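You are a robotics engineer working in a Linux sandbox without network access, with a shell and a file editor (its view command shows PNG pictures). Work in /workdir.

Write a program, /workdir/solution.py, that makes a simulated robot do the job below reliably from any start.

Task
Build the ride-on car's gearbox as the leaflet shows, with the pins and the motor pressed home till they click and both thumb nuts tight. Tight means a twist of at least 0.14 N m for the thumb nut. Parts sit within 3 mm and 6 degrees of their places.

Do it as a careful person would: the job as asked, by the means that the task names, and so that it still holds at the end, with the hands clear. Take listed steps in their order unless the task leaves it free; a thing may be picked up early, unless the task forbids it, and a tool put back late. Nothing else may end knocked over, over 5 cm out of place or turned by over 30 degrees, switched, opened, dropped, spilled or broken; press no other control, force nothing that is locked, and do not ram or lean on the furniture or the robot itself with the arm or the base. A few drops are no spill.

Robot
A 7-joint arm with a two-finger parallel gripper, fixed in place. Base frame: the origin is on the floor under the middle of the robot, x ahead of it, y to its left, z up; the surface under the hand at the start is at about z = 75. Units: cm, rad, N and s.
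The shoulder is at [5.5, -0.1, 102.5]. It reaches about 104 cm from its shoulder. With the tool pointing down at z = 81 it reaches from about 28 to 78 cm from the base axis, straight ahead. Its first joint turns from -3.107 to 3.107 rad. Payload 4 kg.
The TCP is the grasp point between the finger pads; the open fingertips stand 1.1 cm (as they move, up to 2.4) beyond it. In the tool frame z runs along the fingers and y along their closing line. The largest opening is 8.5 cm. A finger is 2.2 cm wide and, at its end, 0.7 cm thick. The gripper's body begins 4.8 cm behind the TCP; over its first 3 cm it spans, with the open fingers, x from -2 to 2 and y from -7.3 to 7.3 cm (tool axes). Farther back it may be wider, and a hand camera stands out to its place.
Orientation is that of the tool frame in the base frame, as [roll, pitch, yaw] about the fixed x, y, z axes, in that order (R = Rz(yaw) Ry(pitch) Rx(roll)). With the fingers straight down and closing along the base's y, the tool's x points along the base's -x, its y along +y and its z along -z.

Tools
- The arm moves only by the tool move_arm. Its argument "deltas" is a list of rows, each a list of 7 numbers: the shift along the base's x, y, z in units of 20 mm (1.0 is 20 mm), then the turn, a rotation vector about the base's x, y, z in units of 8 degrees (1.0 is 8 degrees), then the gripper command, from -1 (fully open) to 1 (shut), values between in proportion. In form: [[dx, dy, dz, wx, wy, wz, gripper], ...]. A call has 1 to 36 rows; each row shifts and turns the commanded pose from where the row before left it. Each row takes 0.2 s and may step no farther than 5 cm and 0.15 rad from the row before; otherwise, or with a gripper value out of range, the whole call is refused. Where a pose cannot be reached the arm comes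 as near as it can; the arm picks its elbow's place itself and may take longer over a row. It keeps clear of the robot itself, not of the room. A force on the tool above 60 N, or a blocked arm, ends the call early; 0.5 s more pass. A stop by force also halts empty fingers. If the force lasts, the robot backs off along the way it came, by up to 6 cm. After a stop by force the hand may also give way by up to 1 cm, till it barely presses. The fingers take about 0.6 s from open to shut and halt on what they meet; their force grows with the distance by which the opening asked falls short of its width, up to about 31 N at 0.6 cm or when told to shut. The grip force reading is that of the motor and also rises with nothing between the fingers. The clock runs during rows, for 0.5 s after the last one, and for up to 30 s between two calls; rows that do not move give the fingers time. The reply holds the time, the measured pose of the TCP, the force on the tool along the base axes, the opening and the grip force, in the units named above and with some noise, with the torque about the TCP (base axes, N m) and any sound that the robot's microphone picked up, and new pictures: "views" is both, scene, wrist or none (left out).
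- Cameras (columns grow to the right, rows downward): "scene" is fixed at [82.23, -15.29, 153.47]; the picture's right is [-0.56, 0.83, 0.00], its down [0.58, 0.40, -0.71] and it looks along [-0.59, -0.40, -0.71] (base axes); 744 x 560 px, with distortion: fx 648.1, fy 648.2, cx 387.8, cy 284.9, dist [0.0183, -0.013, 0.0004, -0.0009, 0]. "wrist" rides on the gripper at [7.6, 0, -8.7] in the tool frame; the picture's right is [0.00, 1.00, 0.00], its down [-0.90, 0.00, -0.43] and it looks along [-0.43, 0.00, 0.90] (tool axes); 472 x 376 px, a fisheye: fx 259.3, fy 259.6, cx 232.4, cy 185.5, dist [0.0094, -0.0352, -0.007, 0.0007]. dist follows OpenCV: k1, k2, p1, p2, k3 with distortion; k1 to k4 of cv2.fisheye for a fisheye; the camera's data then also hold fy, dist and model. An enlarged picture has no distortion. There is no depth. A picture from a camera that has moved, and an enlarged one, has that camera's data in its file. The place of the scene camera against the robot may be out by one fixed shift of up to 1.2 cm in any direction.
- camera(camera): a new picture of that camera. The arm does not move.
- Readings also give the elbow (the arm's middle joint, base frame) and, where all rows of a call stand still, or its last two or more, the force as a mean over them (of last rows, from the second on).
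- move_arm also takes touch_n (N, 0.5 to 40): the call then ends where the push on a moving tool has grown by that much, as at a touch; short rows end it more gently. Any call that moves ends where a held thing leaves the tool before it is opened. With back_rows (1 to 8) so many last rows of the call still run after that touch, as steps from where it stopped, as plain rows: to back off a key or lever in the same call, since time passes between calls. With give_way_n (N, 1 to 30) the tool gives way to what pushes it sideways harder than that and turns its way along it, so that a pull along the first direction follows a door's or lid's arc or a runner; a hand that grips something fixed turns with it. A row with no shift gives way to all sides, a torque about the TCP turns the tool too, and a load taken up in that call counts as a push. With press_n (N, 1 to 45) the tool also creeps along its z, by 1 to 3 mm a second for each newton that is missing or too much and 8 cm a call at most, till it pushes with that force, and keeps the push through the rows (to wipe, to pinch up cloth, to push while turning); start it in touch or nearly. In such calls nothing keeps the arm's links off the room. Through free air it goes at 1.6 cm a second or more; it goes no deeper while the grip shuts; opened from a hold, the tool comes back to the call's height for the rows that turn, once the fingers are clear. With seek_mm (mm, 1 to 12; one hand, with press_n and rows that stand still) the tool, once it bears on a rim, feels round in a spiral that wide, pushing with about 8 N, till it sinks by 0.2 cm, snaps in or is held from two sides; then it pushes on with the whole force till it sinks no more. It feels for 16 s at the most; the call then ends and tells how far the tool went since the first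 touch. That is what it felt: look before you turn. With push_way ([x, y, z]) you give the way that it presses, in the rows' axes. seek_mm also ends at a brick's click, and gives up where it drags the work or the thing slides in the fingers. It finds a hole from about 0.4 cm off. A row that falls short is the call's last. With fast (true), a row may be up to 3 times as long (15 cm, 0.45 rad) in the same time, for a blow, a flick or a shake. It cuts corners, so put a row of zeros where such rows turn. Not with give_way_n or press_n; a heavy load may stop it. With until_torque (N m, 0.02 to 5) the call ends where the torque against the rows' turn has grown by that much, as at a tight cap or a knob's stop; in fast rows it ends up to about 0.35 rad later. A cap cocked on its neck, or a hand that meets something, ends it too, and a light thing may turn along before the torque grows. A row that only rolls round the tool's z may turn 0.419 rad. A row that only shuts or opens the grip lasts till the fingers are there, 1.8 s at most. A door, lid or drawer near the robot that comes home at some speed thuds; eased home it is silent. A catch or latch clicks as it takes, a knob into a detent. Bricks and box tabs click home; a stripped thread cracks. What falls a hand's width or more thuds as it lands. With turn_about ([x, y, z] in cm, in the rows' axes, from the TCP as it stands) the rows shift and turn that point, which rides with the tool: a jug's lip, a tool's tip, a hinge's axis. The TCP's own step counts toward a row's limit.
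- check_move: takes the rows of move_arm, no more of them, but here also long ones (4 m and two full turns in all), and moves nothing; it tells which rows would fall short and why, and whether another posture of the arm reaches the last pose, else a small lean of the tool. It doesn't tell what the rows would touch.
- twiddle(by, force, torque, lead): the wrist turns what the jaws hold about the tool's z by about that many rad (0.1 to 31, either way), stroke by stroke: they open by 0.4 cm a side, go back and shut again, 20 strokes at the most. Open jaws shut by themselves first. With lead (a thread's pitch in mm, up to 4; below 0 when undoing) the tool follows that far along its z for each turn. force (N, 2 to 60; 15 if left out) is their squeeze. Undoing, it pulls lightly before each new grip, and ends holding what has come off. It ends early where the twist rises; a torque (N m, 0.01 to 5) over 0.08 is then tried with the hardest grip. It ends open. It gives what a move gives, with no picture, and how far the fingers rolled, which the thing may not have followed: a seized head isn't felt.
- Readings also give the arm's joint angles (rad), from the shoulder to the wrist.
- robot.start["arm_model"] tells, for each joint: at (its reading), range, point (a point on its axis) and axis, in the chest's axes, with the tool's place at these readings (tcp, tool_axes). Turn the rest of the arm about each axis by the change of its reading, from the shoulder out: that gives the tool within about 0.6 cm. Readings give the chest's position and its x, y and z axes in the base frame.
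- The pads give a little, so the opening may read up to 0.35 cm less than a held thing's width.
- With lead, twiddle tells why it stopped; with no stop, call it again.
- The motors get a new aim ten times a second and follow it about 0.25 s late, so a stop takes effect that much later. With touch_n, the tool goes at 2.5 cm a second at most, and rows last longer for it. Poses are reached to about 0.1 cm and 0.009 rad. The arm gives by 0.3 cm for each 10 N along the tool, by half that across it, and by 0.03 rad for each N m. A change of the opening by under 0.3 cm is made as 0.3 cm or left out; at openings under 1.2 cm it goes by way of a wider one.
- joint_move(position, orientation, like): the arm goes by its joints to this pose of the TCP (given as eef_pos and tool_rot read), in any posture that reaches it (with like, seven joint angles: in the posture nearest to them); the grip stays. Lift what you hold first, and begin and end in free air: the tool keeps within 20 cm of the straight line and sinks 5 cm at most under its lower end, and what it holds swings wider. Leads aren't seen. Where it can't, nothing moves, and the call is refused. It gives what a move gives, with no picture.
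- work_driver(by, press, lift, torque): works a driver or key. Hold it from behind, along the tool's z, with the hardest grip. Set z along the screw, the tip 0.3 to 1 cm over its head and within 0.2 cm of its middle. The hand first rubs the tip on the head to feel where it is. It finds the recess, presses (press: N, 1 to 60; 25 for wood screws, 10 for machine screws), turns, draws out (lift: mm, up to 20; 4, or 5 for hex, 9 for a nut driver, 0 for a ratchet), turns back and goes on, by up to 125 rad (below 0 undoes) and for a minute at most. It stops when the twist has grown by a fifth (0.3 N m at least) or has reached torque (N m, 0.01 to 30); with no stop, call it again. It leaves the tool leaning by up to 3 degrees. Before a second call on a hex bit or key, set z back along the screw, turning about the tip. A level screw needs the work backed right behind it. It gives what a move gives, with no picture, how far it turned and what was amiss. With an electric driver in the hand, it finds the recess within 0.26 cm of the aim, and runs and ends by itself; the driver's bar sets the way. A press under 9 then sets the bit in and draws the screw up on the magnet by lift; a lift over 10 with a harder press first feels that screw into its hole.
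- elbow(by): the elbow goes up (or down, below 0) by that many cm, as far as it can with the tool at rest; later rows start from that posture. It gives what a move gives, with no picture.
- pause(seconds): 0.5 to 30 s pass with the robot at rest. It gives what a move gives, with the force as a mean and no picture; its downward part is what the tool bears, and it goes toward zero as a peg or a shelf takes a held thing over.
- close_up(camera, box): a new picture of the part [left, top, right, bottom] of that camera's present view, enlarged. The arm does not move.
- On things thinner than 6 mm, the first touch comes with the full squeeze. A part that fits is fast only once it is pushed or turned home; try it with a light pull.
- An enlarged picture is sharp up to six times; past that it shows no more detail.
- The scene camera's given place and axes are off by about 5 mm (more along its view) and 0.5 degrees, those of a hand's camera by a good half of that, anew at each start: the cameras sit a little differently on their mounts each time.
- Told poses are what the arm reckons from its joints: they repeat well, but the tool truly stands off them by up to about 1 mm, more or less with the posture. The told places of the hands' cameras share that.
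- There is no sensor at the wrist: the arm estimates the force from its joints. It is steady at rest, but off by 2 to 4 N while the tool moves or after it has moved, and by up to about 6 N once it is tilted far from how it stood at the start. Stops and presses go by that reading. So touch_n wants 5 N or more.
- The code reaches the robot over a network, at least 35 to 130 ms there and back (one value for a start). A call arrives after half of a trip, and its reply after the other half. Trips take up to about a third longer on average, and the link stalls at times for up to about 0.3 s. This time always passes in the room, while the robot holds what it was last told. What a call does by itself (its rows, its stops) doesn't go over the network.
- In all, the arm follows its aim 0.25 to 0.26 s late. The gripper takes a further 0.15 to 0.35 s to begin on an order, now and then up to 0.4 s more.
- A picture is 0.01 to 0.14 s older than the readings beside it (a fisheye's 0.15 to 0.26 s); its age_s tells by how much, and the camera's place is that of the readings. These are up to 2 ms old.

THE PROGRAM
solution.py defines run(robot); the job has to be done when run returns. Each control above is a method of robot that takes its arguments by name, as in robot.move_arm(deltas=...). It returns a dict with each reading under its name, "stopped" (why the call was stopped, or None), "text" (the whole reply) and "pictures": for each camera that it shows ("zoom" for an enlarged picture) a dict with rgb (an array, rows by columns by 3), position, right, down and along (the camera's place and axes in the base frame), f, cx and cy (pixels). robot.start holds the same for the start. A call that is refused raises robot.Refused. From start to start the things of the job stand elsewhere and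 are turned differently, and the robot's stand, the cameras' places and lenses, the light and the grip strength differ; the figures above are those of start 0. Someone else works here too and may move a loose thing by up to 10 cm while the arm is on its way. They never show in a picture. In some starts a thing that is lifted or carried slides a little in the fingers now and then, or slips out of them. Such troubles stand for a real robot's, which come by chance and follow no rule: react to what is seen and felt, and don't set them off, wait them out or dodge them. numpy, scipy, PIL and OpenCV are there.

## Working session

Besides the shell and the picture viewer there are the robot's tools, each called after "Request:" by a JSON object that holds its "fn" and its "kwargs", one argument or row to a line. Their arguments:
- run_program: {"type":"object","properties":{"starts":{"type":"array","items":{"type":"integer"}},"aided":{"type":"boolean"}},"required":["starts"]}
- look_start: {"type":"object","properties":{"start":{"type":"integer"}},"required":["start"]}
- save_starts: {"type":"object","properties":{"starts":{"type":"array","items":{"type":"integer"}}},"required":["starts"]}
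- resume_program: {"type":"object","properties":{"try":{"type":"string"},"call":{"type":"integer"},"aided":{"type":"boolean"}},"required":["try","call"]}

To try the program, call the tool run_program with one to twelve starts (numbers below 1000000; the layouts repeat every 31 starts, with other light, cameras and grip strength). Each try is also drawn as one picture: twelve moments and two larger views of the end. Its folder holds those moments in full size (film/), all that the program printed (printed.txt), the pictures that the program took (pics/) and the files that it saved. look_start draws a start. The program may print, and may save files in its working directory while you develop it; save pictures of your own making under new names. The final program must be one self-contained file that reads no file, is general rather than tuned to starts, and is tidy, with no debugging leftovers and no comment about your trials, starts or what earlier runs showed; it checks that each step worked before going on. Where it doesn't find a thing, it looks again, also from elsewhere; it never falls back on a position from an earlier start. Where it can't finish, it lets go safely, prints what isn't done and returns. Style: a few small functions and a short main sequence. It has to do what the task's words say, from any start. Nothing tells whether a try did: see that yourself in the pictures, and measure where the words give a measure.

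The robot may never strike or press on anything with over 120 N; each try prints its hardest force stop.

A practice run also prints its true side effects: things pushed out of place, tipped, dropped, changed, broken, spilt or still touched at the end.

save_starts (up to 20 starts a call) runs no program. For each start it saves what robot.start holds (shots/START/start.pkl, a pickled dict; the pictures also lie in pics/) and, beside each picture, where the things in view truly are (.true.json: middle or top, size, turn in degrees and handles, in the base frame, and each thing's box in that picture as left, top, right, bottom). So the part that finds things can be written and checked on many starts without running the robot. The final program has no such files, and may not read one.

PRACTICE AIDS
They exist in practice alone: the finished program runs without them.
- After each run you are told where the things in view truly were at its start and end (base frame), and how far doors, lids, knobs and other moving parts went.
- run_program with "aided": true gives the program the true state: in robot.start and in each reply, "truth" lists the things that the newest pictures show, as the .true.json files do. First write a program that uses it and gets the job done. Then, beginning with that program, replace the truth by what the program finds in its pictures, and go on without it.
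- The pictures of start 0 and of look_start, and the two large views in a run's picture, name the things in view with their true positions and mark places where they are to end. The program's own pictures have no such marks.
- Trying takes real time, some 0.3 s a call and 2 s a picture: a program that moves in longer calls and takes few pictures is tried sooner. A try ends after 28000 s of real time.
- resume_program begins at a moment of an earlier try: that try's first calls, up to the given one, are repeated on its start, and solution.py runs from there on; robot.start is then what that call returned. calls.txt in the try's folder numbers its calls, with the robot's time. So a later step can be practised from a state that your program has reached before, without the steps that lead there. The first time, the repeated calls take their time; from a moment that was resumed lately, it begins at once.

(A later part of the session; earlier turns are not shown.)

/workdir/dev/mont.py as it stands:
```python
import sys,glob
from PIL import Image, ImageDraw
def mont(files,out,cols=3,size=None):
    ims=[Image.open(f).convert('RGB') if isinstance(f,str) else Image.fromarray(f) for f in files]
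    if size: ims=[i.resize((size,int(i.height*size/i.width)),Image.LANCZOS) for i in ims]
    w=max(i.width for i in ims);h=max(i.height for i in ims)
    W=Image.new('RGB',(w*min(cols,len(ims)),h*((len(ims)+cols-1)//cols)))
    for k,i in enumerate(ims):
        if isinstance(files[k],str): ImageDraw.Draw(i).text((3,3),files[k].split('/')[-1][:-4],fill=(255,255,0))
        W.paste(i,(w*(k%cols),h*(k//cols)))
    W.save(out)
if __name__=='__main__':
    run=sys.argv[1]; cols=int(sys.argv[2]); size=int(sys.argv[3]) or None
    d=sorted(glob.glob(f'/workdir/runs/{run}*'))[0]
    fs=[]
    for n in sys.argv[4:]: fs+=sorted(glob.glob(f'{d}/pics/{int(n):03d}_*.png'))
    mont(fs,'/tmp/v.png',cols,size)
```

Request:
{"fn": "run_program", "kwargs": {
  "starts": [148,127,128,129,130]
}}

```text
start 148: the program ran to its end; ended at 1328 s after 505 calls; force stops 0; side effects: none; picture: runs/036_start148/film.png
truly, at the start (base frame, cm): output gear middle [49.6, 6.2, 77.4], turned 16.0 degrees; blue gear middle [67.6, 6.8, 76.4], turned -29.0 degrees; orange gear middle [55.5, 19.7, 77.7], turned 27.0 degrees; green gear middle [60.6, 27.5, 77.6], turned 179.0 degrees; gearbox cover middle [34.1, 48.7, 78.8], turned 59.0 degrees; steel pin middle [18.5, 44.2, 79.0], turned -45.0 degrees; steel pin middle [20.9, 41.8, 79.0], turned -45.0 degrees; steel pin middle [23.3, 39.4, 79.0], turned -45.0 degrees; steel pin middle [25.7, 37.0, 79.0], turned -45.0 degrees; thumb nut middle [29.7, 58.4, 77.0], turned 151.0 degrees; thumb nut middle [33.2, 20.3, 77.0], turned -105.0 degrees; drive motor middle [71.7, 19.1, 79.7], turned 87.0 degrees; gearbox case middle [41.4, 30.0, 79.9], turned -45.0 degrees; gearbox job board middle [41.4, 30.1, 77.1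], turned -45.0 degrees; screwdriver middle [37.4, 60.5, 75.8], turned -25.0 degrees; test button middle [51.6, 54.4, 77.0], slid to -0.0 (shut 0.0, open 0.3)
truly, at the end (base frame, cm): gearbox cover middle [41.4, 30.0, 81.0], turned -45.0 degrees; thumb nut middle [38.1, 28.9, 82.9], turned 59.0 degrees; thumb nut middle [45.3, 30.5, 82.9], turned -152.0 degrees; drive motor middle [46.2, 25.3, 83.8], turned 103.0 degrees; gearbox case middle [41.4, 30.0, 79.9], turned -45.0 degrees; gearbox job board middle [41.4, 30.1, 77.1], turned -45.0 degrees; toy gearbox leaflet middle [74.0, 38.5, 88.3], turned -44.0 degrees; test button middle [51.6, 54.4, 77.0], slid to -0.0 (shut 0.0, open 0.3); tester spring middle [51.7, 58.1, 77.5], slid to -0.0 (shut 0.0, open 0.3); battery tester middle [54.4, 57.3, 76.5], turned -45.0 degrees
truly, parts that move: test button slides from 0 (shut) to 3 (open) mm: -0 at the start, -0 to -0 on the way, -0 at the end; tester spring slides from 0 (shut) to 3 (open) mm: -0 at the start, -0 to -0 on the way, -0 at the end; charger switch slides from 0 (shut) to 14 (open) mm: 0 at the start, 0 to 0 on the way, 0 at the end

start 127: the program ran to its end; ended at 1378 s after 535 calls; force stops 0; side effects: none; picture: runs/036_start127/film.png
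truly, at the start (base frame, cm): output gear middle [37.3, -40.0, 77.1], turned 62.0 degrees; blue gear middle [50.8, -22.8, 77.7], turned 47.0 degrees; orange gear middle [58.3, -31.8, 77.7], turned 55.0 degrees; green gear middle [61.9, -12.2, 77.6], turned 49.0 degrees; gearbox cover middle [89.6, -7.8, 78.8], turned -78.0 degrees; steel pin middle [79.5, 2.8, 79.0], turned -135.0 degrees; steel pin middle [77.1, 0.4, 79.0], turned -135.0 degrees; steel pin middle [74.7, -2.0, 79.0], turned -135.0 degrees; steel pin middle [72.3, -4.4, 79.0], turned -135.0 degrees; thumb nut middle [63.4, -5.1, 77.0], turned -154.0 degrees; thumb nut middle [75.1, -10.0, 77.0], turned 93.0 degrees; drive motor middle [56.4, -9.7, 79.7], turned 37.0 degrees; gearbox case middle [65.3, -20.2, 79.9], turned -135.0 degrees; gearbox job board middle [65.4, -20.1, 77.1], turned -135.0 degrees
truly, at the end (base frame, cm): gearbox cover middle [65.4, -20.2, 81.0], turned -135.0 degrees; thumb nut middle [65.9, -24.1, 82.9], turned 145.0 degrees; thumb nut middle [64.2, -16.9, 82.9], turned -26.0 degrees; drive motor middle [60.7, -25.0, 83.8], turned 9.0 degrees; gearbox case middle [65.3, -20.2, 79.9], turned -135.0 degrees; gearbox job board middle [65.4, -20.1, 77.1], turned -135.0 degrees; toy gearbox leaflet middle [67.6, -55.1, 88.3], turned -137.0 degrees; test button middle [89.8, -30.4, 77.0], slid to -0.0 (shut 0.0, open 0.3); tester spring middle [93.4, -30.4, 77.5], slid to -0.0 (shut 0.0, open 0.3); battery tester middle [92.6, -33.2, 76.5], turned -135.0 degrees; tester needle middle [94.8, -34.1, 76.9], turned to 0.0 degrees (shut 0.0, open 85.0)
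truly, parts that move: test button slides from 0 (shut) to 3 (open) mm: -0 at the start, -0 to -0 on the way, -0 at the end; tester spring slides from 0 (shut) to 3 (open) mm: -0 at the start, -0 to -0 on the way, -0 at the end; tester needle turns from 0 (shut) to 85 (open) degrees: 0 at the start, 0 to 0 on the way, 0 at the end
cover: it is no longer there

start 128: the program ran to its end; ended at 1437 s after 594 calls; force stops 0; side effects: none; picture: runs/036_start128/film.png
truly, at the start (base frame, cm): output gear middle [29.8, -42.1, 77.4], turned -169.0 degrees; blue gear middle [14.2, -32.6, 76.4], turned -107.0 degrees; orange gear middle [56.7, -24.3, 77.7], turned -69.0 degrees; green gear middle [27.6, -14.8, 76.3], turned -113.0 degrees; gearbox cover middle [71.8, 4.2, 78.8], turned 53.0 degrees; steel pin middle [61.9, 6.3, 79.0], turned -135.0 degrees; steel pin middle [59.5, 3.9, 79.0], turned -135.0 degrees; steel pin middle [57.1, 1.5, 79.0], turned -135.0 degrees; steel pin middle [54.7, -0.9, 79.0], turned -135.0 degrees; thumb nut middle [61.6, -4.0, 77.0], turned 99.0 degrees; thumb nut middle [42.0, -7.8, 77.0], turned 157.0 degrees; drive motor middle [65.1, -14.3, 79.7], turned 35.0 degrees; gearbox case middle [47.7, -16.7, 79.9], turned -135.0 degrees; gearbox job board middle [47.7, -16.6, 77.1], turned -135.0 degrees
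truly, at the end (base frame, cm): green gear middle [44.9, -20.1, 80.7], turned -106.0 degrees; gearbox cover middle [47.7, -16.7, 81.0], turned -135.0 degrees; thumb nut middle [46.6, -13.4, 82.9], turned 63.0 degrees; thumb nut middle [48.2, -20.6, 82.9], turned 153.0 degrees; drive motor middle [43.1, -21.5, 83.8], turned 17.0 degrees; gearbox case middle [47.7, -16.7, 79.9], turned -135.0 degrees; gearbox job board middle [47.7, -16.6, 77.1], turned -135.0 degrees; toy gearbox leaflet middle [49.4, -53.4, 88.3], turned -135.0 degrees; test button middle [72.1, -26.9, 77.0], slid to -0.0 (shut 0.0, open 0.3); tester spring middle [75.8, -26.9, 77.5], slid to -0.0 (shut 0.0, open 0.3); battery tester middle [75.0, -29.7, 76.5], turned -135.0 degrees; screwdriver middle [78.2, -12.6, 75.8], turned -115.0 degrees
truly, parts that move: test button slides from 0 (shut) to 3 (open) mm: -0 at the start, -0 to -0 on the way, -0 at the end; tester spring slides from 0 (shut) to 3 (open) mm: -0 at the start, -0 to -0 on the way, -0 at the end
blue gear: it slipped out of the fingers
green gear: its teeth do not mesh

start 129: the program ran to its end; ended at 1397 s after 552 calls; force stops 0; side effects: none; picture: runs/036_start129/film.png
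truly, at the start (base frame, cm): output gear middle [34.6, -41.4, 77.4], turned 119.0 degrees; blue gear middle [41.2, -22.7, 76.4], turned -99.0 degrees; orange gear middle [39.5, -50.7, 76.4], turned -36.0 degrees; green gear middle [50.0, -36.5, 77.6], turned -62.0 degrees; gearbox cover middle [88.3, -12.1, 79.0], turned 126.0 degrees; steel pin middle [76.0, -0.8, 79.0], turned -135.0 degrees; steel pin middle [73.6, -3.2, 79.0], turned -135.0 degrees; steel pin middle [71.2, -5.6, 79.0], turned -135.0 degrees; steel pin middle [68.8, -8.0, 79.0], turned -135.0 degrees; thumb nut middle [56.2, -17.9, 77.0], turned 136.0 degrees; thumb nut middle [75.3, -27.9, 77.0], turned 85.0 degrees; drive motor middle [69.8, -39.5, 77.6], turned 117.0 degrees; gearbox case middle [61.8, -23.7, 79.9], turned -135.0 degrees; gearbox job board middle [61.9, -23.7, 77.1], turned -135.0 degrees; toy gearbox leaflet middle [69.4, -55.3, 88.3], turned -135.0 degrees
truly, at the end (base frame, cm): gearbox cover middle [61.8, -23.8, 81.0], turned -135.0 degrees; thumb nut middle [62.3, -27.7, 82.9], turned 106.0 degrees; thumb nut middle [60.7, -20.5, 82.9], turned 41.0 degrees; drive motor middle [57.1, -28.6, 83.8], turned -125.0 degrees; gearbox case middle [61.8, -23.8, 79.9], turned -135.0 degrees; gearbox job board middle [61.9, -23.7, 77.1], turned -135.0 degrees; toy gearbox leaflet middle [69.5, -55.3, 88.3], turned -136.0 degrees; test button middle [86.3, -33.9, 77.0], slid to -0.0 (shut 0.0, open 0.3); tester spring middle [89.9, -34.0, 77.5], slid to -0.0 (shut 0.0, open 0.3); battery tester middle [89.1, -36.8, 76.5], turned -135.0 degrees; tester needle middle [91.2, -37.7, 76.9], turned to 0.0 degrees (shut 0.0, open 85.0)
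truly, parts that move: test button slides from 0 (shut) to 3 (open) mm: -0 at the start, -0 to -0 on the way, -0 at the end; tester spring slides from 0 (shut) to 3 (open) mm: -0 at the start, -0 to -0 on the way, -0 at the end; tester needle turns from 0 (shut) to 85 (open) degrees: 0 at the start, 0 to 0 on the way, 0 at the end
motor: the arm did not get there
motor: the arm did not get there

start 130: the program ran to its end; ended at 1387 s after 564 calls; force stops 0; side effects: none; picture: runs/036_start130/film.png
truly, at the start (base frame, cm): output gear middle [46.5, -52.8, 77.4], turned -28.0 degrees; blue gear middle [49.2, -40.4, 77.7], turned 102.0 degrees; orange gear middle [63.7, -47.0, 77.7], turned -109.0 degrees; green gear middle [53.2, -25.0, 77.6], turned -154.0 degrees; gearbox cover middle [96.1, -14.1, 78.6], turned -53.0 degrees; steel pin middle [79.6, -4.3, 79.0], turned -135.0 degrees; steel pin middle [77.1, -6.7, 79.0], turned -135.0 degrees; steel pin middle [74.7, -9.1, 79.0], turned -135.0 degrees; steel pin middle [72.3, -11.5, 79.0], turned -135.0 degrees; thumb nut middle [65.0, -15.3, 77.0], turned -33.0 degrees; thumb nut middle [59.9, -20.3, 77.0], turned -176.0 degrees; drive motor middle [42.5, -45.0, 79.7], turned -94.0 degrees; gearbox case middle [65.3, -27.3, 79.9], turned -135.0 degrees; gearbox job board middle [65.4, -27.2, 77.1], turned -135.0 degrees
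truly, at the end (base frame, cm): gearbox cover middle [65.4, -27.3, 81.0], turned -135.0 degrees; thumb nut middle [64.2, -24.0, 82.9], turned -50.0 degrees; thumb nut middle [65.8, -31.2, 82.9], turned 167.0 degrees; drive motor middle [60.7, -32.1, 83.8], turned -80.0 degrees; gearbox case middle [65.3, -27.3, 79.9], turned -135.0 degrees; gearbox job board middle [65.4, -27.2, 77.1], turned -135.0 degrees; toy gearbox leaflet middle [72.7, -58.4, 88.3], turned -134.0 degrees; test button middle [89.8, -37.5, 77.0], slid to -0.0 (shut 0.0, open 0.3); tester spring middle [93.4, -37.5, 77.5], slid to -0.0 (shut 0.0, open 0.3); battery tester middle [92.6, -40.3, 76.5], turned -135.0 degrees; tester needle middle [94.8, -41.2, 76.9], turned to 0.0 degrees (shut 0.0, open 85.0)
truly, parts that move: test button slides from 0 (shut) to 3 (open) mm: -0 at the start, -0 to -0 on the way, -0 at the end; charger switch slides from 0 (shut) to 14 (open) mm: 0 at the start, 0 to 0 on the way, 0 at the end; tester spring slides from 0 (shut) to 3 (open) mm: -0 at the start, -0 to -0 on the way, -0 at the end; tester needle turns from 0 (shut) to 85 (open) degrees: 0 at the start, 0 to 0 on the way, 0 at the end
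```

```bash
cd /workdir; cmp solution.py runs/036_start130/solution.py && echo same; cd dev; python3 - <<'E'
import cv2
from mont import mont
ims=[cv2.imread(f'/workdir/runs/036_start{s}/film.png')[600:,640:,::-1].copy() for s in (148,127,128,129,130)]
mont(ims,'/tmp/v.png',3,None)
E
```

```text
same
```

View /tmp/v.png

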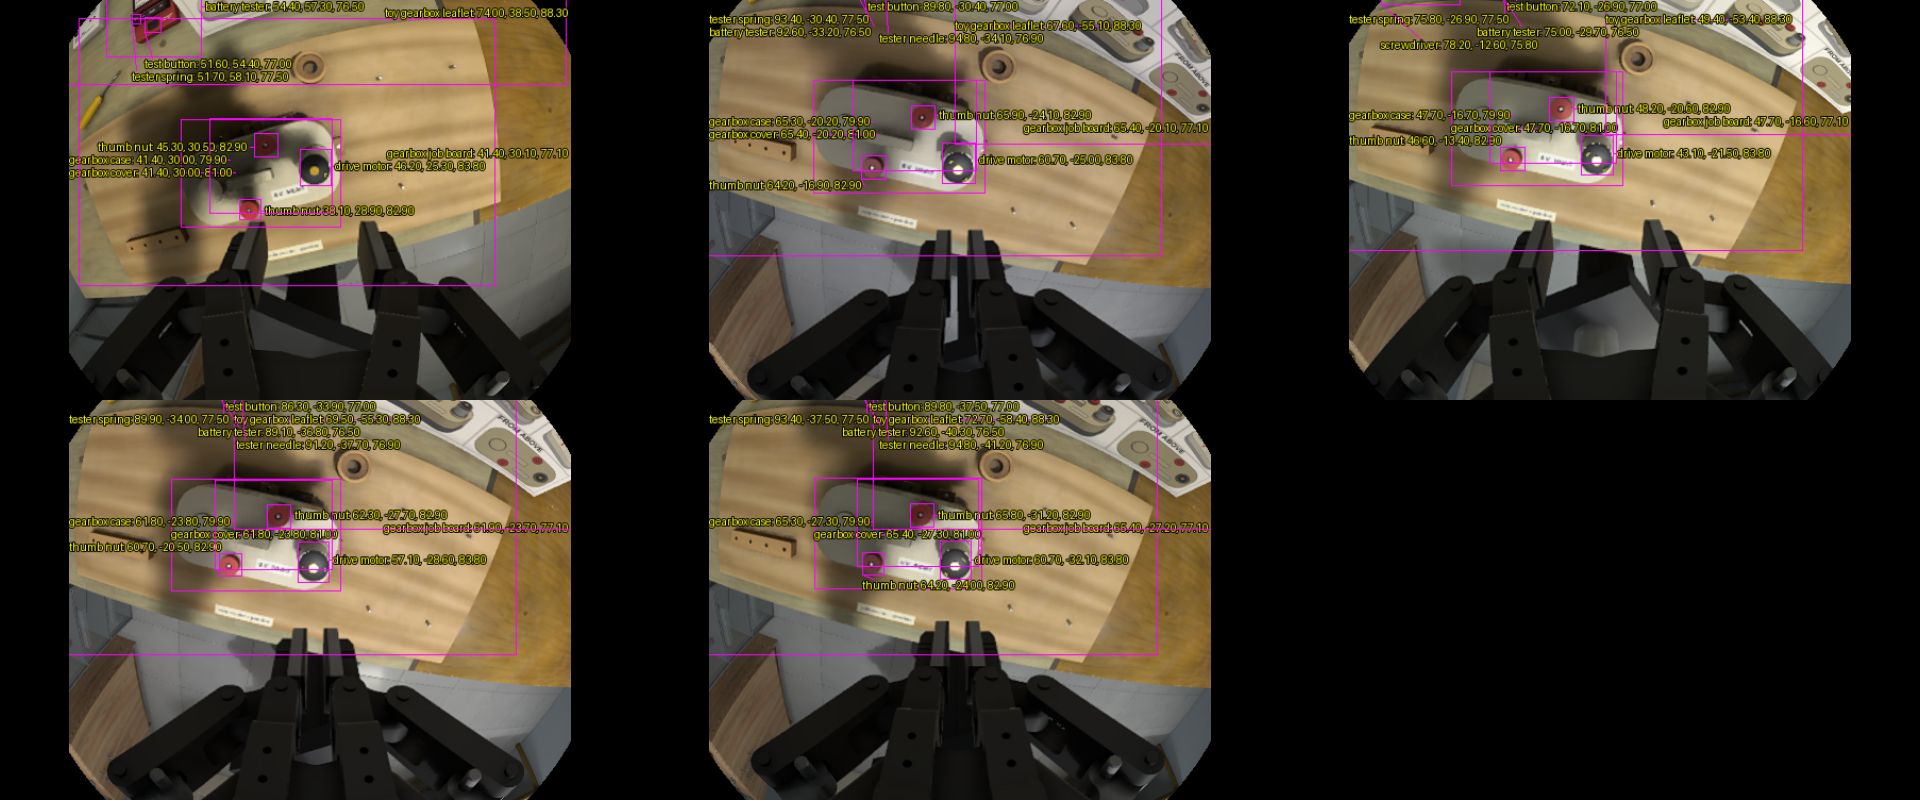

